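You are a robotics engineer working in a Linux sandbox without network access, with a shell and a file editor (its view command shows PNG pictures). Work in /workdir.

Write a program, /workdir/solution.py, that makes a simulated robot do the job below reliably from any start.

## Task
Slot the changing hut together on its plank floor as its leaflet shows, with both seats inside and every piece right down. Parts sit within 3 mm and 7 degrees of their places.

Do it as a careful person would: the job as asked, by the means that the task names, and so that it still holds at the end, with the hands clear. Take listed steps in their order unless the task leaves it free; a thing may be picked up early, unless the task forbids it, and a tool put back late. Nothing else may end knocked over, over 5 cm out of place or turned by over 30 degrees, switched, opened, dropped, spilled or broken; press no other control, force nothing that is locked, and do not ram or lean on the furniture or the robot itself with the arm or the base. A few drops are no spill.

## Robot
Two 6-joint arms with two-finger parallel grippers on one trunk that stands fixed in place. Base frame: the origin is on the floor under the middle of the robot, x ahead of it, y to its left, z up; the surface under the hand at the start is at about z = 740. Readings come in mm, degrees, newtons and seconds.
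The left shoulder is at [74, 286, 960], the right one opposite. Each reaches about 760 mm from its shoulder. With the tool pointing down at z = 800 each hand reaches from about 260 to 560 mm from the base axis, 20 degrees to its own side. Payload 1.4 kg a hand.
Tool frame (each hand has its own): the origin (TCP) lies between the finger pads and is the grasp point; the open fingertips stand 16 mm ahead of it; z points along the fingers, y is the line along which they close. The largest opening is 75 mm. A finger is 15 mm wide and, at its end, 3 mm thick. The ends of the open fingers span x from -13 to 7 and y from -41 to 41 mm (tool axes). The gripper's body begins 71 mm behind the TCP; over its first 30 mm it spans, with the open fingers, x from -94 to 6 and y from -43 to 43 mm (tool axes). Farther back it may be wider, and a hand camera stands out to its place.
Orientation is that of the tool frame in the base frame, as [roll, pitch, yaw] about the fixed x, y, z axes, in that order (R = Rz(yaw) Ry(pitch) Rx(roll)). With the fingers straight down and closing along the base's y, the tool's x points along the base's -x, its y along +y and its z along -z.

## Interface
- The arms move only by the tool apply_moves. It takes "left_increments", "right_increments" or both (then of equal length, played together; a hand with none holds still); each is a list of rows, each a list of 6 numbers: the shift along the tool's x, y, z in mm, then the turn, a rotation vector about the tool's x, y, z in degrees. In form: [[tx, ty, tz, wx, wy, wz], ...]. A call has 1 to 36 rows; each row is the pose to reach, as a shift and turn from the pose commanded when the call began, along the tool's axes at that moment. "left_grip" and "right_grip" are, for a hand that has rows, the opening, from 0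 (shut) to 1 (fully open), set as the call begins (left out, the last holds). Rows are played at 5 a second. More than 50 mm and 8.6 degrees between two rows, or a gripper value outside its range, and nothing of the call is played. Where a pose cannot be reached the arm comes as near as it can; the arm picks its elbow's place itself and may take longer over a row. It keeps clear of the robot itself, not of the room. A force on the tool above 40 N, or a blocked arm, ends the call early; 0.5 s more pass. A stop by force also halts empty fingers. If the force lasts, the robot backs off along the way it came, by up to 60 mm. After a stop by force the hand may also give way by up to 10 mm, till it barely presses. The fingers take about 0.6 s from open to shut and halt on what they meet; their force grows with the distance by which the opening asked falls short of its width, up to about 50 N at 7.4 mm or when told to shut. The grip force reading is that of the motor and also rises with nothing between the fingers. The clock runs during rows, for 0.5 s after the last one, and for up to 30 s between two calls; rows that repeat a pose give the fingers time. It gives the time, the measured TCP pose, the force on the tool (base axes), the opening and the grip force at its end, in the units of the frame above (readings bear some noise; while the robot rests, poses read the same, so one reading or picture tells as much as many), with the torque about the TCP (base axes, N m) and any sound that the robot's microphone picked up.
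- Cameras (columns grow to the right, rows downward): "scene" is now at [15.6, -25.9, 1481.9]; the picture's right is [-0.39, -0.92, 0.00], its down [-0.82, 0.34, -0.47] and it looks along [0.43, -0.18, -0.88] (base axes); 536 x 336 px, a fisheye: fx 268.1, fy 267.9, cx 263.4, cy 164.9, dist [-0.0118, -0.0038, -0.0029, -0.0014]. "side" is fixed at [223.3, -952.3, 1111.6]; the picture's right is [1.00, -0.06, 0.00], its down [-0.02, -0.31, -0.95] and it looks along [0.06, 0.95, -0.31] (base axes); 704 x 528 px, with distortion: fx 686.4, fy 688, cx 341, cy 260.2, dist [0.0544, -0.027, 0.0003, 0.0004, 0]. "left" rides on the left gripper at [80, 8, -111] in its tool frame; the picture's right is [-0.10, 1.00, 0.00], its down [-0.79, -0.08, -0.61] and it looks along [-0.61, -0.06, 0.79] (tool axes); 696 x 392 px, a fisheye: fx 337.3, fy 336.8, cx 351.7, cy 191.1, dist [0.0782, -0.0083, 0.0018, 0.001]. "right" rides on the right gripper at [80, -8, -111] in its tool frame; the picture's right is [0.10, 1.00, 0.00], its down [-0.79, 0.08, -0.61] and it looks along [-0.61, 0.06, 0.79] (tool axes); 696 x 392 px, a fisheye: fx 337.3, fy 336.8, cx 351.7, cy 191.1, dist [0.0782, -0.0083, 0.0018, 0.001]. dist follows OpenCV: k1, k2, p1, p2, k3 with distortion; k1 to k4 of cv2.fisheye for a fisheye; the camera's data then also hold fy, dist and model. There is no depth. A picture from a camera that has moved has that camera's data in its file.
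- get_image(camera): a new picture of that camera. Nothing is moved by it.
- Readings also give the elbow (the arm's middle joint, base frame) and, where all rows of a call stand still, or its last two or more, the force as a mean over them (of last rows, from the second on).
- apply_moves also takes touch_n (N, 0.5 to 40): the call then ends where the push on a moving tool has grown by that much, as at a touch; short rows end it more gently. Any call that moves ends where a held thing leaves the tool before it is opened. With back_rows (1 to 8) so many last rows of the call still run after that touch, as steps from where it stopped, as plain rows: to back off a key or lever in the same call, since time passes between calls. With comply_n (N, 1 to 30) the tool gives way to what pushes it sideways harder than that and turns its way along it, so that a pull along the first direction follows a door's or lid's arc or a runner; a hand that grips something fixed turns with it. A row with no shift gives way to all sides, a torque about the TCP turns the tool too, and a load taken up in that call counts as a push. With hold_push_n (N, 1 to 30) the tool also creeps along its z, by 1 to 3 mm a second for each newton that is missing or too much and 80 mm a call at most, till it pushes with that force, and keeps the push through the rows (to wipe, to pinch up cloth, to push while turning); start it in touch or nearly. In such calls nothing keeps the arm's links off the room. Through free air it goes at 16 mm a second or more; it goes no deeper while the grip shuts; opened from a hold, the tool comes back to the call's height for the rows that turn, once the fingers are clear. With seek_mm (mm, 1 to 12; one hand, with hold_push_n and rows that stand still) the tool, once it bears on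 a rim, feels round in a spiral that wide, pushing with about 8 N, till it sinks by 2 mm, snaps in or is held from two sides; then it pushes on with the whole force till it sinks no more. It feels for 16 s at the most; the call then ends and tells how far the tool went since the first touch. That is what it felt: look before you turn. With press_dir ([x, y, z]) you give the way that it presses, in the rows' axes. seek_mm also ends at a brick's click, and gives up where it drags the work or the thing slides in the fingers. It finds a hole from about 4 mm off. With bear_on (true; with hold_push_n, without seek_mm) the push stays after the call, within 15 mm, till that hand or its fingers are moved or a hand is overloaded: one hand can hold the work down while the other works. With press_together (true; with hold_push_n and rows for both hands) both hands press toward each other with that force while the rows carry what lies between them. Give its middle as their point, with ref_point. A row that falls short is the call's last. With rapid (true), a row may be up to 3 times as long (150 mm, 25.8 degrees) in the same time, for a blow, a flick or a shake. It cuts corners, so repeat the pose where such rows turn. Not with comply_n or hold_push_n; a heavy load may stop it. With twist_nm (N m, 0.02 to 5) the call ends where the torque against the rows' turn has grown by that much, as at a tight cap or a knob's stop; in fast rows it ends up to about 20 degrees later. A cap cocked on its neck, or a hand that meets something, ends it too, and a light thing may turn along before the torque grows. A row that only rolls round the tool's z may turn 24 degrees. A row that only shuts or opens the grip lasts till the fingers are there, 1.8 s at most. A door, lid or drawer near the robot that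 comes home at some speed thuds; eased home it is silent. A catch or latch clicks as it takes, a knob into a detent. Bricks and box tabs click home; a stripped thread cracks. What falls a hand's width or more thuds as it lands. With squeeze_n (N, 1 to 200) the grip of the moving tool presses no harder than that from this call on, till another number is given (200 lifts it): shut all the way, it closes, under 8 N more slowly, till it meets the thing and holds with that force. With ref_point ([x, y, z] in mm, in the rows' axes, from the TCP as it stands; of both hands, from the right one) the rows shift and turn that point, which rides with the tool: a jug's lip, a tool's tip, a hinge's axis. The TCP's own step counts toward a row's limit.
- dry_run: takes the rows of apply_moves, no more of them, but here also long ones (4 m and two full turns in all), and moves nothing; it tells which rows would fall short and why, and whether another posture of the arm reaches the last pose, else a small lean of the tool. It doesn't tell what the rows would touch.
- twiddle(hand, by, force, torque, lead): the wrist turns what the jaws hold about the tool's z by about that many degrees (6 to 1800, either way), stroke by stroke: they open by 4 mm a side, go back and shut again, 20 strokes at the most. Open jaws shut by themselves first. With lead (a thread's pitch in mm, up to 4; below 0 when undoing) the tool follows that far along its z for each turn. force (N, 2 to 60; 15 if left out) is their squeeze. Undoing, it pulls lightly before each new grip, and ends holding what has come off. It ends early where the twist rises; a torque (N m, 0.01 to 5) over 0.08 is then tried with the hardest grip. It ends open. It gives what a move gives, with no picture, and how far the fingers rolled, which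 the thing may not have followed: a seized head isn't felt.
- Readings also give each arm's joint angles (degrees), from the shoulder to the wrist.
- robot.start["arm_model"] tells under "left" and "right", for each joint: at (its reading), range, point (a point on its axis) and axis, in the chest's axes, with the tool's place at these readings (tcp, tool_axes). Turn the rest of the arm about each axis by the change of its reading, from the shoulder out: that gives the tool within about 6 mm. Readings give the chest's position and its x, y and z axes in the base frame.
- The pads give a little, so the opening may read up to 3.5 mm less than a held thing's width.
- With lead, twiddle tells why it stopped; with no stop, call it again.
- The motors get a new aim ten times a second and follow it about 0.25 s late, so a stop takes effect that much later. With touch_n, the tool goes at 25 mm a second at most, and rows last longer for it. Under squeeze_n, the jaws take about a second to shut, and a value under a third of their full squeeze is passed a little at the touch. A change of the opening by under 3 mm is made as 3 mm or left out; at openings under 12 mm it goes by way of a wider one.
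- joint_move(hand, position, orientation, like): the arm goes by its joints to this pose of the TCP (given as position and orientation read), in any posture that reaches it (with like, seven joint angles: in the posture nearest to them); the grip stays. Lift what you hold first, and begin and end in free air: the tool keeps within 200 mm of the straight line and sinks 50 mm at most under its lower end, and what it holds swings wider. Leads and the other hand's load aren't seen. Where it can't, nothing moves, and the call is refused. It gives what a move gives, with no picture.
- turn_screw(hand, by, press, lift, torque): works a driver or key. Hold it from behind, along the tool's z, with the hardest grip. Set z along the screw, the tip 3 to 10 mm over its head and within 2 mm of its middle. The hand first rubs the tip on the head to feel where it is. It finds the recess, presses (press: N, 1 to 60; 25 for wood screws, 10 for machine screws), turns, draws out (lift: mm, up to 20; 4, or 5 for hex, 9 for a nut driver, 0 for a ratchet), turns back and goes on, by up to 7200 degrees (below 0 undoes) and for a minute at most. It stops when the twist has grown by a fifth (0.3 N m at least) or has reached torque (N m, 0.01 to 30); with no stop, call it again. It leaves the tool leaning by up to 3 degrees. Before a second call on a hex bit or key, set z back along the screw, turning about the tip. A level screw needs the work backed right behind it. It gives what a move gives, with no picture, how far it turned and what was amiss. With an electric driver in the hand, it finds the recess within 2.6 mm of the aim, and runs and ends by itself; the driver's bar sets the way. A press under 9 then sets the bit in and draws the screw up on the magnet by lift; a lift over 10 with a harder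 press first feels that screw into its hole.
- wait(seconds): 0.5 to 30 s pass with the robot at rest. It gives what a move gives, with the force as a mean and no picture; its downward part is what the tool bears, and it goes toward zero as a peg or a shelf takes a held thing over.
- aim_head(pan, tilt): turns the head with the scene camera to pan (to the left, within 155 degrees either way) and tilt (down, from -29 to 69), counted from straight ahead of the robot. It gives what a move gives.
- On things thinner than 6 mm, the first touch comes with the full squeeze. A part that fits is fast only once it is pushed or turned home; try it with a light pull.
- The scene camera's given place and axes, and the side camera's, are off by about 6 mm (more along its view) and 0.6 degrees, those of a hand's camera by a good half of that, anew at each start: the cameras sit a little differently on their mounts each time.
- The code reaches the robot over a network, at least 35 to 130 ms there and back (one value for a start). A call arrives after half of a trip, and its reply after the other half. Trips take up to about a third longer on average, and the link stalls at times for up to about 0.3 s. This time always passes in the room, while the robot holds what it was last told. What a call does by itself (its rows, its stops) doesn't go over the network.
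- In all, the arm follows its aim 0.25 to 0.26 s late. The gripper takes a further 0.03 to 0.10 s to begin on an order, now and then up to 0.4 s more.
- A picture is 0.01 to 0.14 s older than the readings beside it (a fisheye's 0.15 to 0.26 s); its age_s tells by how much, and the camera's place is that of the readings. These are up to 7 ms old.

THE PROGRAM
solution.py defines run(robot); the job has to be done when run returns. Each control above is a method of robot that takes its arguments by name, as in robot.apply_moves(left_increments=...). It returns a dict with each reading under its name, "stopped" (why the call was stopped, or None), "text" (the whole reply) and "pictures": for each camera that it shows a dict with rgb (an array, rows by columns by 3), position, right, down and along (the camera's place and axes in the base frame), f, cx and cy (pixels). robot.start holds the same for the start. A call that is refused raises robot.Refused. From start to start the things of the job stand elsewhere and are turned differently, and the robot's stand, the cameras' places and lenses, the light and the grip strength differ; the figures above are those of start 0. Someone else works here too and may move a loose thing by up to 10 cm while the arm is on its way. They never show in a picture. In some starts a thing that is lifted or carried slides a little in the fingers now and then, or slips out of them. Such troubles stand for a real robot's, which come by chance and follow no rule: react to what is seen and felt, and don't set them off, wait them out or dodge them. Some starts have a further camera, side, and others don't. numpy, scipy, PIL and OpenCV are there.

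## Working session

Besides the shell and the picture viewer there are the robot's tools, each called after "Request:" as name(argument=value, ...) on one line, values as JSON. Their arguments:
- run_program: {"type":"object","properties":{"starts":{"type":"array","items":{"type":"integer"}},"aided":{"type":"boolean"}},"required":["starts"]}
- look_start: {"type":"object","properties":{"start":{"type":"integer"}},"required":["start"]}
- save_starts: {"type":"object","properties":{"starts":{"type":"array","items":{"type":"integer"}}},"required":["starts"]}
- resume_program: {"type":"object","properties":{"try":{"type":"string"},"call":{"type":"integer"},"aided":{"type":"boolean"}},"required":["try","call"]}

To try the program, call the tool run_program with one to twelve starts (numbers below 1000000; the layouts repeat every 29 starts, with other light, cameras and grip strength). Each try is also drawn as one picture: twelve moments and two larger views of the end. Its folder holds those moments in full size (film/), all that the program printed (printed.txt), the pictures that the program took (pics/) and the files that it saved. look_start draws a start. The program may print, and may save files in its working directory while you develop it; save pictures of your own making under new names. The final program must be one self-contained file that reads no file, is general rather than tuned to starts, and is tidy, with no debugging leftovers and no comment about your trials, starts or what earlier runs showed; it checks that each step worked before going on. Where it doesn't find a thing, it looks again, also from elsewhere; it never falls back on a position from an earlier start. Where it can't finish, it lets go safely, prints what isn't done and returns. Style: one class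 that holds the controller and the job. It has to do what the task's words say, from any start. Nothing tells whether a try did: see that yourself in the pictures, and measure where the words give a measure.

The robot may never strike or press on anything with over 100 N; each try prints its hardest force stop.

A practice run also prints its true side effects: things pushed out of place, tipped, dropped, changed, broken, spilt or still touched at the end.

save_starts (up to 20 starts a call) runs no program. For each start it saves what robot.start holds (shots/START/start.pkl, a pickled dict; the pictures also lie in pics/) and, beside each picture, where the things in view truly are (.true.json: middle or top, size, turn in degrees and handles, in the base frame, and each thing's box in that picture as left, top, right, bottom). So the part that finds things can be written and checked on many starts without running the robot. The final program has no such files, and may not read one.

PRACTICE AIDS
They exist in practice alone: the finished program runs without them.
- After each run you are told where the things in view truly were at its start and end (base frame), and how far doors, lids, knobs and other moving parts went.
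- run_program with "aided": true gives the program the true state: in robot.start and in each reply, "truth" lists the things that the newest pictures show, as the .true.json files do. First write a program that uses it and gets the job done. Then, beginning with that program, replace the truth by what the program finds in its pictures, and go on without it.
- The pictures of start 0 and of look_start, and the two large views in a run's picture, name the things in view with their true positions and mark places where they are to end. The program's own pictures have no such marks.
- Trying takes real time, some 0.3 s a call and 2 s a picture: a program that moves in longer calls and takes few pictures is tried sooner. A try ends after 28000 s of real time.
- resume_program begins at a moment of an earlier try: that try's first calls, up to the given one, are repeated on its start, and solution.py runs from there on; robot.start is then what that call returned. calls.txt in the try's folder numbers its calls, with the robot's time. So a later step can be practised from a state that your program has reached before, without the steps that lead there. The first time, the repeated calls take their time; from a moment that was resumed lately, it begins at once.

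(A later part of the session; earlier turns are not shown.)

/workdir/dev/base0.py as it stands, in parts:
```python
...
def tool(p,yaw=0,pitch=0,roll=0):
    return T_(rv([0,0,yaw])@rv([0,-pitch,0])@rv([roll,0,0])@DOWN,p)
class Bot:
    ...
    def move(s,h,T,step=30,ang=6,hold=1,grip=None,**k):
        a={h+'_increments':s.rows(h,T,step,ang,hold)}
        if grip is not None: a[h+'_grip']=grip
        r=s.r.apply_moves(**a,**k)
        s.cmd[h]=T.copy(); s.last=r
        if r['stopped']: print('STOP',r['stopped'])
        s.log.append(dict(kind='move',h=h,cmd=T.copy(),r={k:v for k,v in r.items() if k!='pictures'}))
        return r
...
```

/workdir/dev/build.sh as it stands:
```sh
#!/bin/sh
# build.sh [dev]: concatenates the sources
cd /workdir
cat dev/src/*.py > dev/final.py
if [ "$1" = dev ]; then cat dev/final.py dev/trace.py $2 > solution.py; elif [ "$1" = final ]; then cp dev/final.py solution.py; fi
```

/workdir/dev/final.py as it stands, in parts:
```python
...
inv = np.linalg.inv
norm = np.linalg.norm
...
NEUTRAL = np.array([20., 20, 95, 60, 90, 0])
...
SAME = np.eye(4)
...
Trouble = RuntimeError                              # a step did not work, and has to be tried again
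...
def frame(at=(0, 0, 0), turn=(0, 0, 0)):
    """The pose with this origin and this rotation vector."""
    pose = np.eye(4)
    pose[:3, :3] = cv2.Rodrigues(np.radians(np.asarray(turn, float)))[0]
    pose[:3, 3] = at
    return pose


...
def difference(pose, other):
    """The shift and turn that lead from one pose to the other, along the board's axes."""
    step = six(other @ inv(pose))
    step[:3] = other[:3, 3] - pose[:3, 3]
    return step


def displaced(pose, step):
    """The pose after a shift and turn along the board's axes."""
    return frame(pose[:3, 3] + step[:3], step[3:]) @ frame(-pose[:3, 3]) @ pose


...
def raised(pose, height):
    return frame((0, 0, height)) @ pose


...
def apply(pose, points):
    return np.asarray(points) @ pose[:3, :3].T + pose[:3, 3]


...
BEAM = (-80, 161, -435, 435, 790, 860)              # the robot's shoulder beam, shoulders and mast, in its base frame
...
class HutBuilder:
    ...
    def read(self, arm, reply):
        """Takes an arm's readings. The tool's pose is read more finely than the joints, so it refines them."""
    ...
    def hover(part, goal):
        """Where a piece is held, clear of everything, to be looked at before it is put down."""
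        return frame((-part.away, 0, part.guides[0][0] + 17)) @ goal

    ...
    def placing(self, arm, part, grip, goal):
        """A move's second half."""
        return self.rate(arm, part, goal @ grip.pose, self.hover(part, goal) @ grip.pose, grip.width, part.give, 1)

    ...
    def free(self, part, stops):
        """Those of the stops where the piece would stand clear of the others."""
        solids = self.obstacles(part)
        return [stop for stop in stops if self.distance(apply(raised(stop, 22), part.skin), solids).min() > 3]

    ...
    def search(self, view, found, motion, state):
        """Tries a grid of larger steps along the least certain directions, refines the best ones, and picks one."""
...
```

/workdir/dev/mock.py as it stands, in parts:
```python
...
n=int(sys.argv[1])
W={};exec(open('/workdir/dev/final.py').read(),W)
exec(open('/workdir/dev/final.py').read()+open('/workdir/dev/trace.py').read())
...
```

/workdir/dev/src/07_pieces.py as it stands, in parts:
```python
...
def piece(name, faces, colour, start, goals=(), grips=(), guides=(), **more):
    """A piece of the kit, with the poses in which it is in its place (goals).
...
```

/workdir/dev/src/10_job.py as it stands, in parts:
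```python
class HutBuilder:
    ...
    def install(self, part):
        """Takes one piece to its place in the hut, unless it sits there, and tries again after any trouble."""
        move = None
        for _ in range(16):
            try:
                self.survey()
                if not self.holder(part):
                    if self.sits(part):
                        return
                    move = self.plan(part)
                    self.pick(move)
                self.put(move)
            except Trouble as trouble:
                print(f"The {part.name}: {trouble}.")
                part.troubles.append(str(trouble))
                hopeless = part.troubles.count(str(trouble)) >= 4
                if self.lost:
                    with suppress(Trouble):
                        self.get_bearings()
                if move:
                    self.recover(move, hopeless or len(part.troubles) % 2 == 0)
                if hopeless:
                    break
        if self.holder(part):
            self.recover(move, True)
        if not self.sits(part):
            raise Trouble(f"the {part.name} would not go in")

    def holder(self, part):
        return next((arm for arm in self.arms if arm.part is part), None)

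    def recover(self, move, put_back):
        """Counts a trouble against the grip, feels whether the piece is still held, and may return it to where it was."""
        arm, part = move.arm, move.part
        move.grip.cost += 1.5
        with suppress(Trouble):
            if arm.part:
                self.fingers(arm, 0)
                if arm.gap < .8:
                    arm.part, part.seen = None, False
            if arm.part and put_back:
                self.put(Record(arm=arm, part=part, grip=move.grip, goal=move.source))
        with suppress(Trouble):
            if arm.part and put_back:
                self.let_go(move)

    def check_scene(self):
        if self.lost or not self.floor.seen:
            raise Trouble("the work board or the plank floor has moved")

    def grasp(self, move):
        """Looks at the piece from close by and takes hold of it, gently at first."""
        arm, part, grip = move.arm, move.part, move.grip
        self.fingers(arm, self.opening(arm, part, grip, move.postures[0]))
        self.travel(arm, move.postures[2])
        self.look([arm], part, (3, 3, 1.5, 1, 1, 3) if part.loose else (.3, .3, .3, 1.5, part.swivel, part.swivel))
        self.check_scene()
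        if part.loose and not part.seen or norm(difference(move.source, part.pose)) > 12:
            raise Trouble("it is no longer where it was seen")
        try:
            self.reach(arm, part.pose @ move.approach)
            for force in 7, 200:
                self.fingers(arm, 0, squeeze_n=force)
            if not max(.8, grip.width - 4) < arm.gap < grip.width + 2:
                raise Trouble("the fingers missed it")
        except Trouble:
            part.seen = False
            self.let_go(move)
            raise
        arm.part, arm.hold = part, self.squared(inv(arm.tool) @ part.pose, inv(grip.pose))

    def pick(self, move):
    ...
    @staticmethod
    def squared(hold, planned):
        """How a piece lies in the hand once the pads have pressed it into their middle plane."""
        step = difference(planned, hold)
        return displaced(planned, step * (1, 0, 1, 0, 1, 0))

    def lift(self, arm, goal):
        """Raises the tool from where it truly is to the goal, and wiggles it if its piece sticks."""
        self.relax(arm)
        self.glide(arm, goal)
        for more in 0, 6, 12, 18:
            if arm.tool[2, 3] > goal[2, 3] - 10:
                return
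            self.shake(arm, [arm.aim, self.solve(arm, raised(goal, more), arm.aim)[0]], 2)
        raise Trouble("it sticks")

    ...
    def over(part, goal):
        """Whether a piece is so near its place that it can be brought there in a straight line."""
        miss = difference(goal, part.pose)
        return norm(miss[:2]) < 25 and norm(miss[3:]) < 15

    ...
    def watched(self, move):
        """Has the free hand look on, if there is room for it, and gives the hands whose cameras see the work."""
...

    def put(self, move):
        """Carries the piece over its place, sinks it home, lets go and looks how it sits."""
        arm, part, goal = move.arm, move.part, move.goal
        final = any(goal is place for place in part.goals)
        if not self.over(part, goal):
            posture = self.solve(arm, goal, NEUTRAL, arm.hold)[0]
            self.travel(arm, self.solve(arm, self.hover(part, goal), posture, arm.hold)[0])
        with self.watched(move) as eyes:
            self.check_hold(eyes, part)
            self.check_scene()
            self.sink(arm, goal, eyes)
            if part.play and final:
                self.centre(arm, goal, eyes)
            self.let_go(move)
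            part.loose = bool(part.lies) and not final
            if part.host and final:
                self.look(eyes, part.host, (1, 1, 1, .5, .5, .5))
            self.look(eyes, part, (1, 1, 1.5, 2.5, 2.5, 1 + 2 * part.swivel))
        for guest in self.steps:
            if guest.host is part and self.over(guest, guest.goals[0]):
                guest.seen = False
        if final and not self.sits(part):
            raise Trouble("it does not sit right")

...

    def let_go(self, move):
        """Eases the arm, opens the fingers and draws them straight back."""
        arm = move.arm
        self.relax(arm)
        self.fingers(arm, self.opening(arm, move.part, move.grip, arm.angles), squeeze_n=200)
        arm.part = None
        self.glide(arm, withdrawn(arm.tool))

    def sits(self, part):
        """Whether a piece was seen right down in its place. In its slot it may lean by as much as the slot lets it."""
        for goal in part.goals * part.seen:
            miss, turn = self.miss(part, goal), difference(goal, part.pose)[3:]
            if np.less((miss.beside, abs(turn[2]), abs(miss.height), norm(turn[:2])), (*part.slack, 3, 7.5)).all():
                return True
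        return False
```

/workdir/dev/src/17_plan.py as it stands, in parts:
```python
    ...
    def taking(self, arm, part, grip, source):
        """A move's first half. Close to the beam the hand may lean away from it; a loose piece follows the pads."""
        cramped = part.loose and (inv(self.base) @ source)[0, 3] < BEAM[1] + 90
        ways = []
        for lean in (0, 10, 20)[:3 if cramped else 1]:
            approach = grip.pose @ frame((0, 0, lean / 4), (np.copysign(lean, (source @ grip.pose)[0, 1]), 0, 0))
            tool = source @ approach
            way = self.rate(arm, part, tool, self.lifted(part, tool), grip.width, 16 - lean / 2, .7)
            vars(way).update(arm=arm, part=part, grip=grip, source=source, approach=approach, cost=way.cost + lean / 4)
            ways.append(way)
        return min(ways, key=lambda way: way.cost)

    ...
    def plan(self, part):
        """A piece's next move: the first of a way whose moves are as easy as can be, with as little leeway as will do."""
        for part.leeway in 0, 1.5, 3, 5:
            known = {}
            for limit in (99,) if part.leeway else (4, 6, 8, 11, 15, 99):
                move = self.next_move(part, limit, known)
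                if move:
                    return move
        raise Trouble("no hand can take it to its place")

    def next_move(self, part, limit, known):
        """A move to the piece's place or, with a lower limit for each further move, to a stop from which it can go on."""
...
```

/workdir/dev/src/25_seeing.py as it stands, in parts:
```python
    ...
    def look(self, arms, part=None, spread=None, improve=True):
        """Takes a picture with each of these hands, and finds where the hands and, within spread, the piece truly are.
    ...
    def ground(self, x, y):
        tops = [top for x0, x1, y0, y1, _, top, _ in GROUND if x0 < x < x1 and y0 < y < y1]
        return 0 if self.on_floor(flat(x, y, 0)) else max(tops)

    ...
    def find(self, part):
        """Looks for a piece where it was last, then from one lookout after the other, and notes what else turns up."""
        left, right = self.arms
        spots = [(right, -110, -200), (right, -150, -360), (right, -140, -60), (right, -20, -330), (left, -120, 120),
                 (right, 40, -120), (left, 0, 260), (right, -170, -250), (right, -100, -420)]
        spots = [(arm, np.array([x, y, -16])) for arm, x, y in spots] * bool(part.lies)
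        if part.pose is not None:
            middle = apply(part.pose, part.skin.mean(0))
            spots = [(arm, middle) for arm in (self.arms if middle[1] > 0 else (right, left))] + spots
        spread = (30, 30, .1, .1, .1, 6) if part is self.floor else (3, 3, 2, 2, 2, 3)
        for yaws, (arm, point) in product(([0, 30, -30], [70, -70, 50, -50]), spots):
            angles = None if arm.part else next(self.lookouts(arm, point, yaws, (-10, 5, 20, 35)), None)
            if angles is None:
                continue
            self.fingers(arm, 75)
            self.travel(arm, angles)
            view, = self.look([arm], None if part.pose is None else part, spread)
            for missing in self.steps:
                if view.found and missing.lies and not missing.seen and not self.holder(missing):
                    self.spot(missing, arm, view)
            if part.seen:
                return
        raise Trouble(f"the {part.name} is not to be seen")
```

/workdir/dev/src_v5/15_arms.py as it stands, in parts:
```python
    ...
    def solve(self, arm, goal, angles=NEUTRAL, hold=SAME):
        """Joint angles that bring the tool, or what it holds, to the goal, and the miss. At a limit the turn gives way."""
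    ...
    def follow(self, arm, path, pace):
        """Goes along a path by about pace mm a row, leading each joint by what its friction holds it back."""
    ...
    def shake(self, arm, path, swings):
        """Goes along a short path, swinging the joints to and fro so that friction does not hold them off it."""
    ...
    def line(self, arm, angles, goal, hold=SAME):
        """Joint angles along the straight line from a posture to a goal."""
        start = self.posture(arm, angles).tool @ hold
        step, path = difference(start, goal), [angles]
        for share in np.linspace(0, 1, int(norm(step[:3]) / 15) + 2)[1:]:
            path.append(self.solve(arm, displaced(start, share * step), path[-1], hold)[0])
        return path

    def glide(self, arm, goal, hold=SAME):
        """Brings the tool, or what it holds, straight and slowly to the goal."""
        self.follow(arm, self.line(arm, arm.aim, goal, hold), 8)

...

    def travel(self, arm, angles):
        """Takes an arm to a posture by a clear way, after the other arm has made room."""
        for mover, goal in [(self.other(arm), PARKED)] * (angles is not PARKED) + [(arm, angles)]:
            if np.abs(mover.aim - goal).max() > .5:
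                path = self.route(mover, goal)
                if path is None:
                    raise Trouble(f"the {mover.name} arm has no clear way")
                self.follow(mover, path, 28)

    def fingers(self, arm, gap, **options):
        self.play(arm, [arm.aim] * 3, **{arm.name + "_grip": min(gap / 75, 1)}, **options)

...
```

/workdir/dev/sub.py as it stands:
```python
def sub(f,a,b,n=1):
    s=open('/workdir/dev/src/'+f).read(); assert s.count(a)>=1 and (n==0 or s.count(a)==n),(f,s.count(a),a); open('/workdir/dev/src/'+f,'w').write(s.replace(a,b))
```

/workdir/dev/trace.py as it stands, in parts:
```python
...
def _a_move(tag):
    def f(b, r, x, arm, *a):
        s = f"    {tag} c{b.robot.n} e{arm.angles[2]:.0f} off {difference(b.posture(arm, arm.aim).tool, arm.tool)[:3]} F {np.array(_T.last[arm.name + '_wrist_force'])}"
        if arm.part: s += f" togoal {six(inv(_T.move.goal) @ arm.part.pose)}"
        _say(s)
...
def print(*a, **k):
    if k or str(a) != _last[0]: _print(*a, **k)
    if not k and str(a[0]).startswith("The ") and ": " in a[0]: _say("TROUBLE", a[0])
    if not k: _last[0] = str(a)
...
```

```bash
cd /workdir; (timeout 560 python3 dev/tab.py 'seat' `seq 0 14` > /tmp/t1.txt & timeout 560 python3 dev/tab.py 'seat' `seq 15 28` > /tmp/t2.txt; wait); cat /tmp/t1.txt /tmp/t2.txt
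```

```text
0 [ 360 -130]  SEA |r c2 y42p0 e142>y-90p-0 e102  SEA |rW c5 y-0p-0 e145>y-0p-0 e92
1 [485 -81]  SEA |r c4 y-23p-15 e111>y-90p-15 e60 9s  SEA |r c3 y83p-5 e140>y-90p-5 e64
2 [410 -80]  SEA |r c3 y50p-10 e137>y-90p-10 e86  SEA |r c2 y66p10 e148>y90p10 e82
3 [485 -31]  SEA |r c5 y-64p40 e133>y90p40 e57 13s  SEA |r c4 y106p-15 e147>y-90p-15 e65
4 [360 -80]  SEA |rW c9 y-19p-5 e152>y0p-5 e62 o3 10s  SEA |rW c9 y13p-5r10 e148>y0p-5 e77 o10 10s
5 [ 360 -130]  SEA |r c3 y32p-5 e141>y90p-5 e82  SEA |rW c5 y-0p-0 e145>y-0p-0 e92
6 [360  20]  SEA |l c4 y52p-5 e108>y-90p-5 e67  SEA |rW c5 y-4p5 e144>y-0p5 e70
7 [360 -30]  SEA |r c5 y-79p10r-10 e150>y90p10 e72  SEA |rW c13 y5p-25 e136>[0]y90p-25 e63 o1 12s |r c2 y0p10 e105>y90p10 e89
8 [360  70]  SEA |r c2 y-3p0 e142>[0]y-60p-0 e85 |l c2 y-60p10 e113>y-90p10 e96  SEA |rW c16 y76p-5r10 e150>[85]y90p-5 e64 o4 10s |lW c9 y-90p-25 e69>[12]y-60p48 e152 11s |l c2 y-150p10 e113>y-90p10 e83
9 [410 -80]  SEA |rW c9 y-8p-15 e135>[12]y60p58 e151 8s |r c2 y-30p10 e104>y90p10 e68  SEA |r c2 y-16p0 e139>y-90p-0 e89
10 [ 460 -130]  SEA |r c3 y-2p0 e132>y-90p-0 e66  SEA |rW c8 y-113p35 e132>[12]y120p-38 e91 |r c2 y30p10 e98>y-90p10 e70
11 [360  70]  SEA |r c9 y-51p-5r-10 e140>[0]y120p-5 e61 o4 10s |l c2 y-60p10 e113>y-90p10 e96  SEA |r c11 y-51p-10r-20 e140>[0]y180p-10 e97 o6 11s |l c2 y0p10 e113>y-90p10 e83
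12 [460 -30]  SEA |r c4 y-82p35 e135>y90p35 e61 15s  SEA |r c3 y24p-0 e127>y-90p-0 e61
13 [485 -31]  SEA |rW c6 y56p35 e148>y0p35 e68 78s  SEA |r c4 y-90p-15 e133>y-90p-15 e65
14 [460  70]  SEA |l c3 y-84p10 e66>y90p10 e60  SEA |r c3 y-37p15 e145>[0]y30p15 e57 11s |l c4 y30p35 e102>y-90p35 e69
15 [360  20]  SEA |lW c5 y23p-0 e82>y0p-0 e73  SEA |r c6 y16p-10 e142>[0]y0p-10 e67 o8 9s |r c2 y0p10 e93>y90p10 e78
16 [360  20]  SEA |l c3 y43p-5 e111>y-90p-5 e72  SEA |r c4 y-46p0 e151>y90p-0 e60
17 [360 -80]  SEA |r c3 y-34p-5 e149>y90p-5 e69  SEA |r c2 y0p-0 e142>y90p-0 e91
18 [485 -31]  SEA |r c5 y80p45 e147>y90p45 e63 10s  SEA |r c4 y-127p-10 e143>y-90p-10 e61 12s
19 [460 -30]  SEA |r c4 y61p40 e156>y90p40 e67  SEA |r c3 y-13p-5 e127>y-90p-5 e65
20 [460 -80]  SEA |r c4 y20p-5 e123>y-90p-5 e61  SEA |r c2 y-58p5 e129>y-90p5 e66
21 [460 -30]  SEA |r c5 y-47p-20 e116>y-90p-20 e67 18s  SEA |r c3 y46p-5 e131>y-90p-5 e65
22 [460 -80]  SEA |r c3 y104p-10 e130>y-90p-10 e66  SEA |r c2 y58p5 e137>y-90p5 e66
23 [360  70]  SEA |l c2 y28p0 e104>y-90p-0 e89  SEA |r c9 y-46p-10r-10 e137>[0]y180p-10 e97 o3 12s |l c2 y0p10 e113>y-90p10 e83
24 [410 -80]  SEA |r c3 y-46p-10 e140>y-90p-10 e86  SEA |r c2 y76p10 e145>y90p10 e82
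25 [410 -30]  SEA |r c3 y93p20 e138>y90p20 e66  SEA |r c2 y-91p10 e148>y90p10 e73
26 [410 -30]  SEA |r c2 y41p-0 e145>[0]y0p-0 e82 8s |r c3 y0p20 e104>y90p20 e66  SEA |rW c9 y-106p5 e132>[85]y90p5 e95 9s |rW c9 y-90p-30 e125>[0]y60p55 e144 |r c2 y-30p10 e94>y90p10 e73
27 [410 -30]  SEA |lW c6 y-78p20 e69>y-0p20 e74 o10  SEA |r c3 y25p-5 e139>y-90p-5 e85
28 [360 -80]  SEA |r c4 y-86p10 e158>y90p10 e85 o6 8s  SEA |rW c5 y2p0 e147>y0p-0 e85
```

```bash
cd /workdir; cat > /tmp/st.py <<'EOF'
import glob,re,collections,numpy as np
G=collections.defaultdict(list);H=collections.defaultdict(list)
for f in sorted(glob.glob('runs/01[68]_*/trace.txt')):
    name=None
    L=open(f).read().split('\n')
    for i,l in enumerate(L):
        m=re.search(r'PLAN c\d+ (.*?) (left|right)',l)
        if m: name=m[1]; g=h=False
        m=re.search(r'look#.*\| ([\d.]+)/(\d+) (moved|inhand)',l)
        if m and name:
            s=float(m[1])
            if m[3]=='moved' and not g: g=True; G[name].append((s,f[5:16]))
            if m[3]=='inhand' and not h:
                h=True
                m2=re.search(r'look#.*\| ([\d.]+)/(\d+) inhand',L[i+1])
                H[name].append((max(s,float(m2[1])) if m2 and s<=.5 else s,f[5:16]))
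for T in G,H:
    for k,v in T.items(): v.sort(); print(k,len(v),' '.join(f"{s:.2f}({r[9:]})" for s,r in v[:7]))
    print()
EOF
python3 /tmp/st.py
```

```text
seat 63 0.00(33) 0.00(35) 0.00(35) 0.13(33) 0.17(43) 0.18(33) 0.23(43)
gable 54 0.32(34) 0.36(38) 0.38(59) 0.40(33) 0.40(58) 0.41(54) 0.41(54)
plain wall 19 0.22(59) 0.49(37) 0.50(34) 0.50(35) 0.53(55) 0.54(33) 0.62(58)
doorway wall 20 0.68(42) 0.73(33) 0.73(43) 0.74(52) 0.75(37) 0.75(43) 0.77(43)
purple door 24 0.05(52) 0.71(35) 0.72(33) 0.75(37) 0.79(69) 0.83(34) 0.86(43)
pink door 17 0.33(43) 0.36(43) 0.62(35) 0.64(33) 0.65(34) 0.76(37) 0.78(69)
fence 36 0.33(58) 0.33(58) 0.34(34) 0.34(47) 0.43(47) 0.45(67) 0.47(34)
roof 28 0.77(43) 0.84(43) 0.90(42) 0.91(43) 0.94(47) 0.95(55) 0.96(38)
flag 30 0.09(43) 0.39(34) 0.48(34) 0.49(58) 0.60(34) 0.60(59) 0.67(35)

seat 51 0.29(43) 0.50(37) 0.52(43) 0.66(37) 0.70(33) 0.71(67) 0.73(37)
gable 54 0.65(30) 0.71(67) 0.73(30) 0.75(39) 0.76(54) 0.77(55) 0.77(59)
plain wall 18 0.80(59) 0.82(54) 0.82(58) 0.82(35) 0.84(69) 0.85(30) 0.85(37)
doorway wall 20 0.65(37) 0.67(69) 0.75(47) 0.76(59) 0.77(54) 0.78(33) 0.78(43)
purple door 19 0.68(42) 0.69(34) 0.79(35) 0.82(33) 0.82(69) 0.84(47) 0.84(67)
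pink door 17 0.67(43) 0.75(43) 0.77(35) 0.82(54) 0.85(47) 0.85(69) 0.87(55)
fence 32 0.54(34) 0.56(38) 0.62(33) 0.64(35) 0.66(69) 0.69(43) 0.70(43)
roof 28 0.69(43) 0.69(43) 0.71(43) 0.72(55) 0.73(43) 0.75(42) 0.77(35)
flag 30 0.31(43) 0.32(58) 0.32(35) 0.38(34) 0.38(35) 0.40(55) 0.43(34)
```

```bash
cd /workdir; cat > /tmp/ed5.py <<'EOF'
import sys; sys.path.insert(0,'/workdir/dev')
from sub import sub
J='10_job.py'; A='15_arms.py'; S='25_seeing.py'; P='07_pieces.py'
def cut(f,a,b,new):
    s=open('/workdir/dev/src/'+f).read(); i=s.index(a); j=s.index(b,i) if b else len(s); open('/workdir/dev/src/'+f,'w').write(s[:i]+new+s[j:])
sub(J,'''                if not self.holder(part):
                    if self.sits(part):
''','''                if not self.holder(part):
                    if part.host:
                        self.install(part.host)
                    if self.sits(part):
''')
cut(J,'    def recover(','    def check_scene(','''    def recover(self, move, put_back):
        """Counts a trouble against the grip, feels whether the piece is still held, and may set it down again."""
        arm, part = move.arm, move.part
        move.grip.cost += 1.5
        with suppress(Trouble):
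            if arm.part:
                self.fingers(arm, 0)
                if arm.gap < .8:
                    arm.part, part.seen = None, False
            if arm.part and put_back:
                stops = self.free(part, sum(part.stops, [])) if part.lies else []
                costs = [self.placing(arm, part, self.true_grip(move), stop).cost - 4 * stop[2, 2] for stop in stops]
                goal = (stops + [move.source])[np.argmin(costs + [99])]
                self.put(Record(**dict(vars(move), goal=goal)), False)
        with suppress(Trouble):
            if arm.part and put_back:
                self.let_go(move)

    @staticmethod
    def true_grip(move):
        return Record(pose=inv(move.arm.hold), width=move.grip.width)

    @staticmethod
    def recognised(part):
        """Whether the last look has shown a piece. A faint likeness will do for one that can't lie just anyhow."""
        return part.seen or not part.lies and part.score > .15

''')
cut(J,'        self.look([arm], part, (3, 3, 1.5, 1, 1, 3)','        try:\n            self.reach','''        spread = (3, 3, 1.5, 1, 1, 3) if part.loose else (.3, .3, .3, 1.5, part.swivel, part.swivel)
        for scale in 1, 3:
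            self.look([arm], part, np.multiply(scale, spread))
            self.check_scene()
            if self.recognised(part):
                break
        if not self.recognised(part) or norm(difference(move.source, part.pose)) > 12:
            raise Trouble("it is no longer where it was seen")
''')
sub(J,'''        arm.part, arm.hold = part, self.squared(inv(arm.tool) @ part.pose, inv(grip.pose))
''','''        arm.part, arm.hold = part, self.squared(part, inv(arm.tool) @ part.pose, inv(grip.pose))
''')
cut(J,'    def squared(','    def lift(','''    def squared(part, hold, planned):
        """How a piece lies in the hand once the pads have pressed it into their middle plane. A pole keeps its turn."""
        step, pole = difference(planned, hold), planned[:3, 2] * bool(part.host)
        return displaced(planned, step * (1, 0, 1, 0, 1, 0) + np.r_[0, 0, 0, pole * (pole @ step[3:])])

''')
cut(J,'    def put(','    def let_go(','''    def put(self, move, wary=True):
        """Carries the piece over its place, sinks it home, lets go and looks how it sits."""
        arm, part, goal = move.arm, move.part, move.goal
        final = self.final(part, goal)
        if not self.over(part, goal):
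            posture = self.solve(arm, goal, NEUTRAL, arm.hold)[0]
            self.travel(arm, self.solve(arm, self.hover(part, goal), posture, arm.hold)[0])
        with self.watched(move) as eyes:
            self.check_hold(eyes, part)
            self.check_scene()
            if wary and self.miss(part, goal).height > part.guides[0][0]:
                self.check_grip(move)
            for guide in part.guides:
                self.enter(arm, goal, eyes, *guide)
            self.press_home(arm, goal, eyes)
            if part.play and final:
                self.centre(arm, goal, eyes)
            self.let_go(move)
            part.loose = bool(part.lies) and not final
            if part.host and final:
                self.look(eyes, part.host, (1, 1, 1, .5, .5, .5))
            self.look(eyes, part, (1, 1, 1.5, 2.5, 2.5, 1 + 2 * part.swivel))
        for guest in self.steps:
            if guest.host is part and self.over(guest, guest.goals[0]):
                guest.seen = False
        if final and not self.sits(part):
            raise Trouble("it does not sit right")

    def check_hold(self, eyes, part, improve=True):
        """Finds how the piece lies in the fingers, and where the piece is that it is to go into."""
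        if part.host and self.over(part, part.goals[0]):
            self.look(eyes, part.host, (3, 1.5, 1, 1, 1, 1), improve)
            if not self.sits(part.host, (5.5, 7)):
                raise Trouble(f"the {part.host.name} has moved")
        for scale in 1, 3:
            swivel = part.swivel * (scale if part.lies else 1)
            self.look(eyes, part, (3 * scale, max(.5, swivel / 3), 3 * scale, swivel, 2.5 * scale, swivel), improve)
            if part.seen:
                return

    def check_grip(self, move):
        """Makes sure that the piece was seen in the hand, and that the hand has room to put it in as it lies there."""
        if not self.recognised(move.part):
            raise Trouble("it is not to be seen in the hand")
        grip = self.true_grip(move)
        if norm(difference(grip.pose, move.grip.pose)[3:]) > 8:
            if self.placing(move.arm, move.part, grip, move.goal).cost == np.inf:
                raise Trouble("it lies askew in the hand")

    def enter(self, arm, goal, eyes, top, through, *sway):
        """Lowers the held piece through a guide. Where it misses, it feels about with a sway, or else aims anew."""
        part, aside = arm.part, np.zeros(3)
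        for attempt in range(8):
            miss = self.miss(part, goal)
            if miss.height < through and miss.beside < 6:
                return
            if miss.height < top + 8:
                self.lift(arm, raised(arm.tool, top + 15 - miss.height))
            if attempt == 7:
                break
            if attempt:
                self.glide(arm, raised(goal, top + 15), arm.hold)
                self.check_hold(eyes, part)
            aim = frame(aside) @ goal
            self.glide(arm, raised(aim, top + 15), arm.hold)
            self.glide(arm, raised(aim, through - 3), arm.hold, 3)
            if any(sway):
                if attempt and self.miss(part, goal).height > through:
                    turns = np.linspace(0, 2 * np.pi, 17)[1:, None] * (1, 2) * (-1) ** attempt
                    places = np.c_[sway * np.sin(turns), np.linspace(top - 1, top - 9, 16)]
                    self.urge(arm, [goal @ frame(place) for place in places], 12)
                self.urge(arm, [raised(goal, through - 10)], 2 if attempt else 4)
            self.check_hold(eyes, part, False)
            if not any(sway):
                spiral = np.array([np.cos(2.4 * attempt), np.sin(2.4 * attempt)])
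                aside[:2] = .6 * np.clip(difference(part.pose, aim)[:2], -4, 4) + min(.5 * attempt, 1.2) * spiral
        self.glide(arm, self.hover(part, goal), arm.hold)
        raise Trouble("it does not slip in")

    def urge(self, arm, poses, swings):
        """Takes the held piece through poses close by: with a shake or, where it is in a piece that yields, slowly."""
        path = [arm.aim]
        for pose in poses:
            path.append(self.solve(arm, pose, path[-1], arm.hold)[0])
        if arm.part.host:
            self.follow(arm, path, 3)
        else:
            self.shake(arm, path, swings)

    def press_home(self, arm, goal, eyes):
        """Presses the held piece down till it is home, it sinks no more, or the fingertips are on the ground."""
        miss = self.miss(arm.part, goal)
        for depth in 6, 6, 9, 12:
            tips = apply(arm.tool, [(-6, 0, 16), (6, 0, 16)])[:, 2].min() - self.ground(*arm.tool[:2, 3])
            if min(miss.height, tips) < 1.5:
                return
            self.urge(arm, [raised(goal, max(miss.height - 30, -depth / (2 if arm.part.host else 1)))], 4)
            self.check_hold(eyes, arm.part, False)
            before, miss = miss, self.miss(arm.part, goal)
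            if before.height - .4 < miss.height < 2.6:
                return

    def centre(self, arm, goal, eyes):
        """Centres a piece that has play in its place, or its host by it, aiming beyond by some of what was missed."""
        part, aim = arm.part, raised(goal, .5)
        for share in 0, .6, .5, .4, .4:
            miss = difference(part.pose, goal)
            if part.host:
                miss[:2] = min((difference(part.host.pose, place) for place in part.host.goals), key=norm)[:2]
            if norm(miss[:2]) < 1.2 and abs(miss[5]) < 1.5:
                return
            aim = displaced(aim, (share or bool(part.host)) * miss * (1, 1, 0, 0, 0, 1))
            self.urge(arm, [aim], 2)
            self.check_hold(eyes, part, False)

''')
cut(J,'    def sits(',None,'''    def sits(self, part, slack=None):
        """Whether a piece was seen right down in its place. In its slot it may lean by as much as the slot lets it."""
        slack = slack or np.minimum(part.slack + len(part.troubles) * np.array([.15, .5]), (3, 6.5))
        for goal in part.goals * part.seen:
            miss, turn = self.miss(part, goal), difference(goal, part.pose)[3:]
            if np.less((miss.beside, abs(turn[2]), abs(miss.height), norm(turn[:2])), (*slack, 3, 7.5)).all():
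                return True
        return False

''')
cut(A,'    def glide(','    def travel(','''    def glide(self, arm, goal, hold=SAME, pace=8):
        """Brings the tool, or what it holds, straight and slowly to the goal."""
        self.follow(arm, self.line(arm, arm.aim, goal, hold), pace)

    def reach(self, arm, goal):
        """Glides the tool along its fingers to the goal, and takes a new run-up while it comes to rest off it."""
        aim = goal
        for allowed in 2, 2.5, 3, 3.5, 6:
            self.glide(arm, aim @ frame((0, 0, -18)))
            self.glide(arm, aim, pace=3)
            miss = apply(inv(goal), arm.tool[:3, 3])
            if norm(miss) < allowed:
                return
            if miss[2] < -12:
                break
            aim = aim @ frame(-.7 * miss)
        raise Trouble("something is in the fingers' way")

''')
sub(S,'''        spread = (30, 30, .1, .1, .1, 6) if part is self.floor else (3, 3, 2, 2, 2, 3)
        for yaws, (arm, point) in product(([0, 30, -30], [70, -70, 50, -50]), spots):
''','''        for (yaws, scale), (arm, point) in product((([0, 30, -30], 1), ([70, -70, 50, -50], 3)), spots):
            spread = (30, 30, .1, .1, .1, 6) if part is self.floor else np.multiply(scale, (3, 3, 2, 2, 2, 3))
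''')
EOF
python3 /tmp/ed5.py; sed -i 's/def f(b, r, x, arm, \*a):/def f(b, r, x, arm, *a, **k):/' dev/trace.py; dev/build.sh; sed -n 60,200p dev/mock.py; cat dev/mockall.sh
```

```text
                assert 0<=g<=1
                b.gap=75*g
                if b.part and g>0:
                    p=b.part; b.part=None
                    near=[q for nm,q in s.homes if nm==p.name.split()[-1] and norm((q[:3,3]-p.pose[:3,3])*(1,1,.4))<4]
                    if near: p.pose=min((near[0]@flat(0,0,0,t) for t in(0,180)),key=lambda q:norm(difference(q,p.pose)))
                    else:
                        yaw=np.degrees(np.arctan2(p.pose[1,0],p.pose[0,0])); lie=max(p.lies or [SAME],key=lambda l:l[2,:3]@p.pose[2,:3])
                        print('  mock: free release',p.name,six(p.pose)); p.pose=flat(*p.pose[:2,3],w.ground(*p.pose[:2,3]),yaw)@lie
                if g==0 and b.part: b.gap=b.was
                elif g==0:
                    for p in w.steps:
                        P=apply(inv(b.tool)@p.pose,p.skin); m=(P[:,2]<16)&(P[:,2]>-30)&(P[:,0]<6)&(P[:,0]>P[:,2]-22)&(np.abs(P[:,1])<b.was/2+1)
                        if m.sum()>2:
                            h=inv(b.tool)@p.pose; j=np.abs(h[1,:3]).argmax(); y=h[:3,j]*np.sign(h[1,j])
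                            h=frame(turn=np.degrees(np.cross(y,(0,1,0))))@h; P=apply(h,p.skin); y0=(P[:,1].max()+P[:,1].min())/2 if p.name!='roof' else h[1,3]
                            b.hold=frame((0,-y0,0))@h; b.part=p; b.gap=(np.ptp(P[:,1]) if p.name!='roof' else 14)-.7
                b.was=b.gap
            c0=a.cmd; prev=np.eye(4)
            o=w.other(b); solids=[x for i,x in enumerate(w.obstacles(b.part)) if i not in(4,5)]+[x.shape.planes@inv(x.pose) for x in w.hand(o.tool,o.gap)]
            for i,r in enumerate(rows):
                D=frame(r[:3],r[3:]); d=difference(prev,D); prev=D
                if norm(d[:3])>50 or norm(d[3:])>8.6: raise s.Refused(str(d))
                a.cmd=c0@D; a.angles,miss=s.k.solve(a,a.cmd,a.angles)
                if norm(miss)>2: text='hand out of reach'; print('  mock: out of reach',a.angles,miss)
                if i%2==0 and len(rows)>3 and not (b.part and norm(b.part.pose[:2,3]-_T.move.goal[:2,3])<25):
                    po=w.posture(b,a.angles); pts=apply(po.tool,np.vstack([x+(0,sd*b.gap/2,0) for sd,x in w.finger_skin.items()]+[w.palm_skin]))
                    if b.part and rows and norm(d[:3])>12: pts=np.vstack([pts,apply(po.tool@b.hold,b.part.skin)])
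                    ds=w.distance(pts,solids)
                    if ds.min()<-1.4: _say('  mock: HIT',a.name,round(ds.min(),1),pts[ds.argmin()],b.part and b.part.name)
            b.angles=a.angles+s.rng.normal(0,.04,6); w.update(b)
            if b.part:
                p=b.part; near=[q for nm,q in s.homes if nm==p.name.split()[-1] and norm((q[:3,3]-p.pose[:3,3])*(1,1,.2))<3]
                dz=near[0][2,3]-p.pose[2,3] if near else w.ground(*p.pose[:2,3])-apply(p.pose,p.skin)[:,2].min() if p.lies else 0
                if dz>0: b.angles=w.solve(b,raised(b.tool,dz),b.angles)[0]; w.update(b)
            s.t+=.2*len(rows)+.6
        return s.reply(None,text)
    def get_image(s,camera):
        w=s.w; P=dict(s.start['pictures'][camera])
        if camera=='scene':
            given=frame((15,0,1471),(0,0,s.head[0]))@frame(turn=(0,s.head[1],0))@np.array([[0,0,1,0],[-1,0,0,0],[0,-1,0,0],[0,0,0,1.]])
            pose=w.base@given@frame((3,-4,5),(.4,-.4,.3))
        else:
            b=w.arms[camera=='right']; pose=b.tool@b.mount; given=inv(w.base)@pose
        P.update(position=given[:3,3],right=given[:3,0],down=given[:3,1],along=given[:3,2])
        things=[w.board,w.beam]+w.parts+[x for a in w.arms for x in w.hand(a.tool,a.gap)]
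        im=w.render(w.lens_of(camera,P),pose,[(x.shape,x.pose) for x in things])[0]
        P['rgb']=np.clip(cv2.GaussianBlur(im.astype('f4'),(0,0),.8)*.85+s.rng.normal(0,2,im.shape),0,255).astype('u1'); s.t+=.1
        return dict(pictures={camera:P},text='')
if __name__=='__main__':
    d='/tmp/mock/'+'_'.join(sys.argv[1:]); os.makedirs(d,exist_ok=True); os.chdir(d)
    m=Mock(n); run(m)
    print(sys.argv[1:],'sim',round(m.t),'real',round(_time.time()-_T.t0),'pics',len(_T.pics),[p.name for p in m.w.steps if min(norm(q.goals[0][:3,3]-p.pose[:3,3]) for q in m.w.steps if q.name==p.name)>1])
#!/bin/sh
# mockall.sh N...: mock runs, two at a time
cd /workdir
echo "$@" | tr ' ' '\n' | xargs -P2 -I{} sh -c 'timeout 900 python3 dev/mock.py {} > /tmp/mock_{}.out 2>&1'
for n in "$@"; do echo "$n: $(grep -v 'free release' /tmp/mock_$n.out | tail -4 | tr '\n' ' ' | cut -c1-330) hits $(grep -c HIT /tmp/mock/$n/trace.txt)"; done
```

```bash
cd /workdir; dev/mockall.sh 8 3; grep -E "PLAN|TROUBLE|DONE" /tmp/mock/8/trace.txt | cut -c1-170 | tail -32
```

```text
8: The hut is built. ['8'] sim 943 real 242 pics 143 []  hits 8
3: The hut is built. ['3'] sim 740 real 199 pics 115 []  hits 4
[   24|  25] PLAN c14 seat right final=False cost 0.7 w20 from [-137.1 -250.9   18.5] y-3 p0 r-0 to [-45.0  -0.0  34.0] y-60 p-0 r0 (3.2s)
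[   72|  36] PLAN c39 seat left final=True cost 0.0 w20 from [-44.6   0.2  34.0] y-60 p10 r-0 to [50.0 35.0 23.0] y-90 p10 r-0 (3.1s)
[  124|  44] DONE seat 104 floor [ 0.0 -0.0  0.0  0.0  0.0 -0.0]
[  124|  52] PLAN c65 seat right final=False cost 6.5 w46 from [-146.6 -394.3    3.2] y76 p-5 r-0 to [-57.3  21.3  25.2] y-60 p-5 r-0 (8.6s)
[  185|  71] PLAN c91 seat left final=False cost 5.8 w46 from [-61.7  27.2  19.3] y-60 p35 r0 to [-45.0   1.4  35.8] y90 p-38 r0 (11.2s)
[  246|  82] PLAN c117 seat left final=True cost 0.3 w20 from [-45.0   0.2  34.0] y0 p5 r-0 to [ 50.0 -35.0  23.0] y-90 p5 r0 (3.0s)
[  294|  90] DONE seat 169 floor [ 0.0  0.0  0.0  0.0  0.0 -0.0]
[  294|  91] PLAN c142 gable left final=True cost 0.0 w3 from [ 60.0 170.0  88.0] y0 p10 r0 to [ 30.0 -70.0  90.0] y-0 p10 r0 (1.4s)
[  345|  98] DONE gable 51 floor [0.0 0.0 0.0 0.0 0.0 0.0]
[  345| 100] PLAN c167 gable left final=True cost 0.0 w3 from [ 60.0 220.0  88.0] y0 p10 r0 to [30.0  0.0 90.0] y0 p10 r-0 (1.4s)
[  396| 107] DONE gable 51 floor [ 0.0 -0.0  0.0  0.0  0.0  0.0]
[  396| 108] PLAN c192 gable left final=True cost 0.0 w3 from [ 60.0 270.0  88.0] y0 p10 r0 to [30.0 70.0 90.0] y-0 p10 r-0 (1.3s)
[  444| 116] DONE gable 49 floor [ 0.0  0.1  0.0  0.0  0.0 -0.0]
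[  444| 125] PLAN c217 plain wall right final=True cost 2.5 w3 from [ 115.0 -275.0   53.0] y90 p30 r0 to [ 70.0 -30.0  66.0] y90 p30 r-0 (9.8s)
[  513| 137] DONE plain wall 69 floor [-0.0  0.0  0.0  0.0  0.0 -0.0]
[  513| 146] PLAN c251 doorway wall right final=True cost 2.3 w3 from [  68.0 -285.0   53.0] y90 p20 r0 to [-10.0 -40.0  66.0] y90 p20 r-0 (9.7s)
[  574| 158] DONE doorway wall 60 floor [-0.0 -0.0  0.0  0.0  0.0 -0.0]
[  574| 164] PLAN c284 purple door left final=True cost 1.8 w3 from [-67.0 220.0  55.0] y0 p15 r0 to [-43.1 -53.0  57.0] y-0 p15 r0 (6.2s)
[  631| 171] DONE purple door 58 floor [ 0.1 -0.1  0.0  0.0  0.0 -0.0]
[  631| 177] PLAN c310 pink door left final=False cost 0.7 w3 from [-55.0 170.0  44.0] y0 p10 r0 to [ 60.0 220.0  43.0] y0 p10 r0 (5.5s)
[  680| 189] PLAN c335 pink door left final=True cost 1.5 w3 from [ 48.0 219.4  55.0] y-0 p20 r0 to [-43.0  53.0  57.0] y-0 p20 r0 (3.9s)
[  729| 197] DONE pink door 98 floor [ 0.1 -0.0  0.0  0.0  0.0 -0.0]
[  729| 198] PLAN c360 fence right final=True cost 1.7 w3 from [-135.0  180.0   22.0] y90 p35 r0 to [-82.9 -72.0  24.0] y90 p35 r-0 (0.7s)
[  784| 206] DONE fence 56 floor [0.1 0.1 0.0 0.0 0.0 0.0]
[  784| 207] PLAN c386 fence right final=True cost 1.7 w3 from [-135.0  270.0   22.0] y90 p35 r0 to [-82.9  72.1  24.0] y90 p35 r0 (0.7s)
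[  835| 215] DONE fence 51 floor [ 0.1 -0.1  0.0  0.0  0.0  0.0]
[  835| 219] PLAN c411 roof right final=True cost 1.3 w14 from [ -38.1 -245.0   45.1] y90 p30 r0 to [ 30.1   0.6 127.0] y90 p30 r0 (3.6s)
[  883| 227] DONE roof 48 floor [ 0.0 -0.1  0.0  0.0  0.0 -0.0]
[  883| 228] PLAN c436 flag left final=True cost 0.0 w6 from [-55.0 292.7  24.9] y90 p21 r0 to [ 30.1  -0.7 152.0] y-90 p23 r-0 (1.1s)
[  937| 242] DONE flag 54 floor [ 0.0 -0.1  0.0  0.0  0.0  0.0]
```

```bash
cd /workdir; grep -B1 HIT /tmp/mock/8/trace.txt | cut -c1-170 | head -20;  grep -B1 HIT /tmp/mock/3/trace.txt | cut -c1-170 | head -12; grep -c . dev/final.py; awk 'length>125' dev/final.py | wc -l
```

```text
[  140|  53]     glide c70 e149 off [0.5 0.0 0.1] F [0 0 0]
[  140|  53]   mock: HIT right -1.6 [-125.8 -399.7  -18.3] None
[  140|  53]   mock: HIT right -1.8 [-126.0 -398.9  -19.0] None
[  140|  53]   mock: HIT right -2.1 [-126.3 -398.6  -19.8] None
--
[  793| 208]     glide c390 e27 off [ 0.2 -0.2 -0.4] F [0 0 0]
[  793| 208]   mock: HIT right -4.7 [-120.4  272.7   -8.7] None
[  793| 208]   mock: HIT right -4.8 [-115.7  275.3   -9.2] None
--
[  844| 220]     glide c415 e134 off [-0.2  0.1 -0.1] F [0 0 0]
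[  844| 220]   mock: HIT right -4.2 [ -18.7 -247.0   25.7] None
[  844| 220]   mock: HIT right -7.3 [ -18.9 -244.5   21.2] None
[  844| 220]   mock: HIT right -8.0 [ -19.3 -243.0   20.7] None
[  638| 174]     glide c316 e103 off [ 0.0  0.3 -0.0] F [0 0 0]
[  638| 174]   mock: HIT right -2.6 [ -19.4 -241.0   28.6] None
[  638| 174]   mock: HIT right -5.7 [ -19.6 -236.8   24.4] None
[  638| 174]   mock: HIT right -8.5 [ -19.9 -233.6   20.6] None
[  638| 174]   mock: HIT right -9.5 [ -20.1 -233.9   19.4] None
1424
2
```

```bash
cd /workdir; for r in 016_start33 016_start37 016_start58 018_start34 018_start35 018_start69; do echo $r; awk '/PLAN.* fence/{p=1} /PLAN.* roof/{p=0} p' runs/$r/trace.txt | grep -E "PLAN|!!|TROUBLE" | cut -c14-170; done
```

```text
016_start33
PLAN c463 fence left final=True cost 0.7 w3 from [-135.0  180.0   22.0] y-90 p20 r0 to [-85.0 -69.4  24.0] y-92 p20 r0 (0.2s)
PLAN c486 fence left final=True cost 0.0 w3 from [-135.0  270.0   22.0] y-90 p10 r0 to [-80.4  76.0  24.0] y-92 p10 r0 (0.2s)
016_start37
PLAN c489 fence left final=True cost 0.0 w3 from [-135.0  180.0   22.0] y-90 p10 r0 to [-86.9 -62.4  24.0] y-94 p10 r-0 (0.2s)
PLAN c517 fence left final=True cost 0.0 w3 from [-135.0  270.0   22.0] y-90 p10 r0 to [-76.6  82.4  24.0] y-94 p10 r0 (0.2s)
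016_start58
PLAN c267 fence right final=True cost 0.0 w3 from [-135.0  180.0   22.0] y90 p10 r0 to [-82.3 -72.3  24.0] y90 p10 r0 (0.1s)
PLAN c302 fence left final=True cost 0.0 w3 from [-135.0  270.0   22.0] y-90 p10 r0 to [-82.4  69.4  24.0] y-90 p10 r0 (0.2s)
018_start34
PLAN c646 fence right final=True cost 0.0 w3 from [-135.0  180.0   22.0] y90 p10 r0 to [-80.4 -73.7  24.0] y90 p10 r-0 (0.3s)
PLAN c670 fence left final=True cost 0.0 w3 from [-135.0  270.0   22.0] y-90 p10 r0 to [-80.9  69.2  24.0] y-90 p10 r-0 (0.4s)
018_start35
PLAN c288 fence left final=True cost 0.0 w3 from [-135.0  180.0   22.0] y-90 p10 r0 to [-82.5 -71.3  24.0] y-90 p10 r0 (0.4s)
PLAN c312 fence left final=True cost 0.0 w3 from [-135.0  270.0   22.0] y-90 p10 r0 to [-82.7  73.2  24.0] y-90 p10 r0 (0.5s)
018_start69
PLAN c296 fence left final=True cost 0.0 w3 from [-135.0  180.0   22.0] y-90 p10 r0 to [-82.3 -71.4  24.0] y-90 p10 r0 (0.4s)
PLAN c320 fence left final=True cost 0.0 w3 from [-135.0  270.0   22.0] y-90 p10 r0 to [-81.3  72.1  24.0] y-90 p10 r0 (0.4s)
```

```bash
cd /workdir; cat > /tmp/ed6.py <<'EOF'
import sys; sys.path.insert(0,'/workdir/dev')
from sub import sub
PL='17_plan.py'
sub(PL,'''Close to the beam the hand may lean away from it; a loose piece follows the pads."""
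        cramped = part.loose and (inv(self.base) @ source)[0, 3] < BEAM[1] + 90
        ways = []
        for lean in (0, 10, 20)[:3 if cramped else 1]:
''','''Close to the beam the hand may lean away from it, as far as the piece can follow."""
        cramped = (inv(self.base) @ source)[0, 3] < BEAM[1] + 90
        ways = []
        for lean in (0,) if not cramped else (0, 10, 20) if part.loose else (0, 4):
''')
sub(PL,'cost=way.cost + lean / 4)','cost=way.cost + lean / 3)')
sub(PL,'''        for part.leeway in 0, 1.5, 3, 5:
            known = {}
            for limit in (99,) if part.leeway else (4, 6, 8, 11, 15, 99):
                move = self.next_move(part, limit, known)
                if move:
                    return move
''','''        known = {}
        for part.leeway, limit in (0, 4), (0, 6), (0, 8), (0, 11), (2, 11), (0, 15), (0, 99), (2, 99), (5, 99):
            move = self.next_move(part, limit, known.setdefault(part.leeway, {}))
            if move:
                return move
''')
EOF
python3 /tmp/ed6.py; dev/build.sh; (python3 dev/tab.py 'door$|fence|flag' 0 4 8 6 > /tmp/t1.txt & python3 dev/tab.py 'seat' 4 7 8 11 23 > /tmp/t2.txt; wait); cat /tmp/t1.txt /tmp/t2.txt; ls dev; cat dev/e12.py | head -30
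```

```text
0 [ 360 -130]  PUR |r c6 y0p20 e83>y0p20 e138  PIN |l c6 y0p20 e118>y0p20 e83  FEN |r c4 y90p10 e101>y90p10 e141 o6  FEN |l c4 y-90p10 e143>y-90p10 e90 o6  FLA |l c3 y90p6 e133>[2]y-90p8 e129 |r c2 y90p27 e76>y90p27 e100
4 [360 -80]  PUR |r c6 y0p20 e64>y0p20 e131  PIN |r c6 y0p20 e83>y0p20 e111  FEN |r c4 y90p10 e85>y90p10 e135 o6  FEN |l c4 y-90p10 e150>y-90p10 e104 o6  FLA |l c5 y90p21 e131>y-90p23 e54
8 [360  70]  PUR |l c1 y0p15 e142>[0]y0p15 e114 |l c5 y0p20 e123>y0p20 e109  PIN |l c7 y0p20 e147>y0p20 e129 o7  FEN |l c4 y-90p10 e156>y-90p10 e105 o6  FEN |l c4 y-90p10 e157>y-90p10 e134 o6  FLA |l c2 y90p21 e140>y-90p23 e91
6 [360  20]  PUR |l c7 y0p20 e147>y0p20 e96 o7  PIN |l c6 y0p20 e142>y0p20 e120  FEN |l c4 y-90p10 e151>y-90p10 e92 o6  FEN |l c4 y-90p10 e158>y-90p10 e125 o6  FLA |l c2 y90p21 e139>y-90p23 e82
4 [360 -80]  SEA |rW c9 y-19p-5 e152>y0p-5 e62 o3 11s  SEA |rW c10 y13p-15 e144>y0p-15 e60 o6 10s
7 [360 -30]  SEA |r c5 y-79p10r-10 e150>y90p10 e72  SEA |rW c13 y5p-25 e136>[0]y90p-25 e63 o1 25s |r c2 y0p10 e105>y90p10 e89
8 [360  70]  SEA |r c2 y-3p0 e142>[0]y-60p-0 e85 |l c2 y-60p10 e113>y-90p10 e96  SEA |rW c17 y76p-5r10 e150>[85]y90p-5 e64 o4 19s |lW c8 y-90p-25 e69>[12]y-60p48 e152 L2 21s |l c2 y-150p10 e113>y-90p10 e83
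11 [360  70]  SEA |r c8 y-51p-15 e148>[0]y150p-15 e77 o2 12s |l c2 y-30p10 e113>y-90p10 e96  SEA |r c12 y-51p-5r-20 e143>[0]y-60p-5 e89 o6 23s |l c2 y-60p10 e113>y-90p10 e83
23 [360  70]  SEA |l c2 y28p0 e104>y-90p-0 e89  SEA |r c10 y-46p-10r-10 e137>[0]y180p-10 e97 o3 23s |l c2 y0p10 e113>y-90p10 e83
base0.py
build.sh
camlib.py
e1.py
e10.py
e11.py
e12.py
e2.py
e3.py
e4.py
e5.py
e6.py
e7.py
e8.py
e9.py
final.py
joints.py
mock.py
mockall.sh
plot.py
reach.py
seats.py
sheet.py
src
src_v1
src_v2
src_v3
src_v4
src_v5
sub.py
sum.py
t.sh
tab.py
tr.sh
trace.py
vis.py

def dev_run(b):
    for arm in b.arms:
        b.follow(arm, list(np.linspace(arm.aim, PARKED, 20)), 28)
    left, right = b.arms
    rng = np.random.default_rng(0)
    tip = frame((0, 0, 30))
    for arm, at, yaw, pitch in ((left, (470, -30, 945), -90, 50), (left, (515, -30, 945), -90, 50), (left, (515, -70, 945), -90, 65), (left, (390, 20, 945), -90, 30), (right, (380, -100, 930), 0, 10)):
        goal = b.base @ hand_pose(at, yaw, pitch)
        q, miss = b.solve(arm, goal)
        up = b.solve(arm, raised(goal, 40), q)[0]
        b.follow(arm, list(np.linspace(arm.aim, up, 20)), 28)
        _say(arm.name, at, "q", q, "miss", miss)
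        off = lambda g: difference(g @ tip, arm.tool @ tip)[:3]
        for pace, length in (8, 20), (3, 20), (8, 35), (14, 35):
            s = f"  pace {pace:2d}/{length}"
            for trial in range(5):
                if trial in (0, 3):
                    b.follow(arm, b.line(arm, arm.aim, frame((*rng.normal(0, 7, 2), length)) @ goal), 8)
                    s += " |"
                b.follow(arm, b.line(arm, arm.aim, raised(goal, length)), 8)
                b.follow(arm, b.line(arm, arm.aim, goal), pace)
                s += f" {off(goal)}"
            _say(s)
        b.follow(arm, [arm.aim] + list(np.linspace(up, PARKED, 20)), 28)
```

```bash
cd /workdir; rm -rf dev/src_v6; cp -r dev/src dev/src_v6; dev/build.sh dev; python3 -c "import ast;ast.parse(open('solution.py').read())"; cat dev/sum.py
```

```text
# sum.py NNN: one line per piece for each run of a batch
import sys,glob,re
for d in sorted(glob.glob(f'/workdir/runs/{sys.argv[1]}_start*')):
    if len(sys.argv)>2 and d.split('start')[1] not in sys.argv[2:]: continue
    out=[];cur='';last=None
    for l in open(d+'/trace.txt'):
        t=l[l.index(']')+1:].strip()
        if t.startswith('PLAN'): w=t.split(); cur+=' '+('r' if ' right ' in t else 'l')+('' if 'final=True' in t else '*'); name=w[2]
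        elif t.startswith('shake') and 'togoal' in t: cur+='s'
        elif t.startswith('TROUBLE'):
            m=t.split(': ',1)[1][-22:]
            cur+='!' if m==last else f'[{m}]'; last=m
        elif t.startswith(('DONE','FAILED')):
            cur=re.sub(r'( [lr]\*?s*!)\1+',r'\1..',cur)
            out.append(('' if t[0]=='D' else 'FAIL ')+t.split()[1][:5]+cur); cur='';last=None
    print(d.split('/')[-1],'|'.join(out),'|',cur[:80])
```

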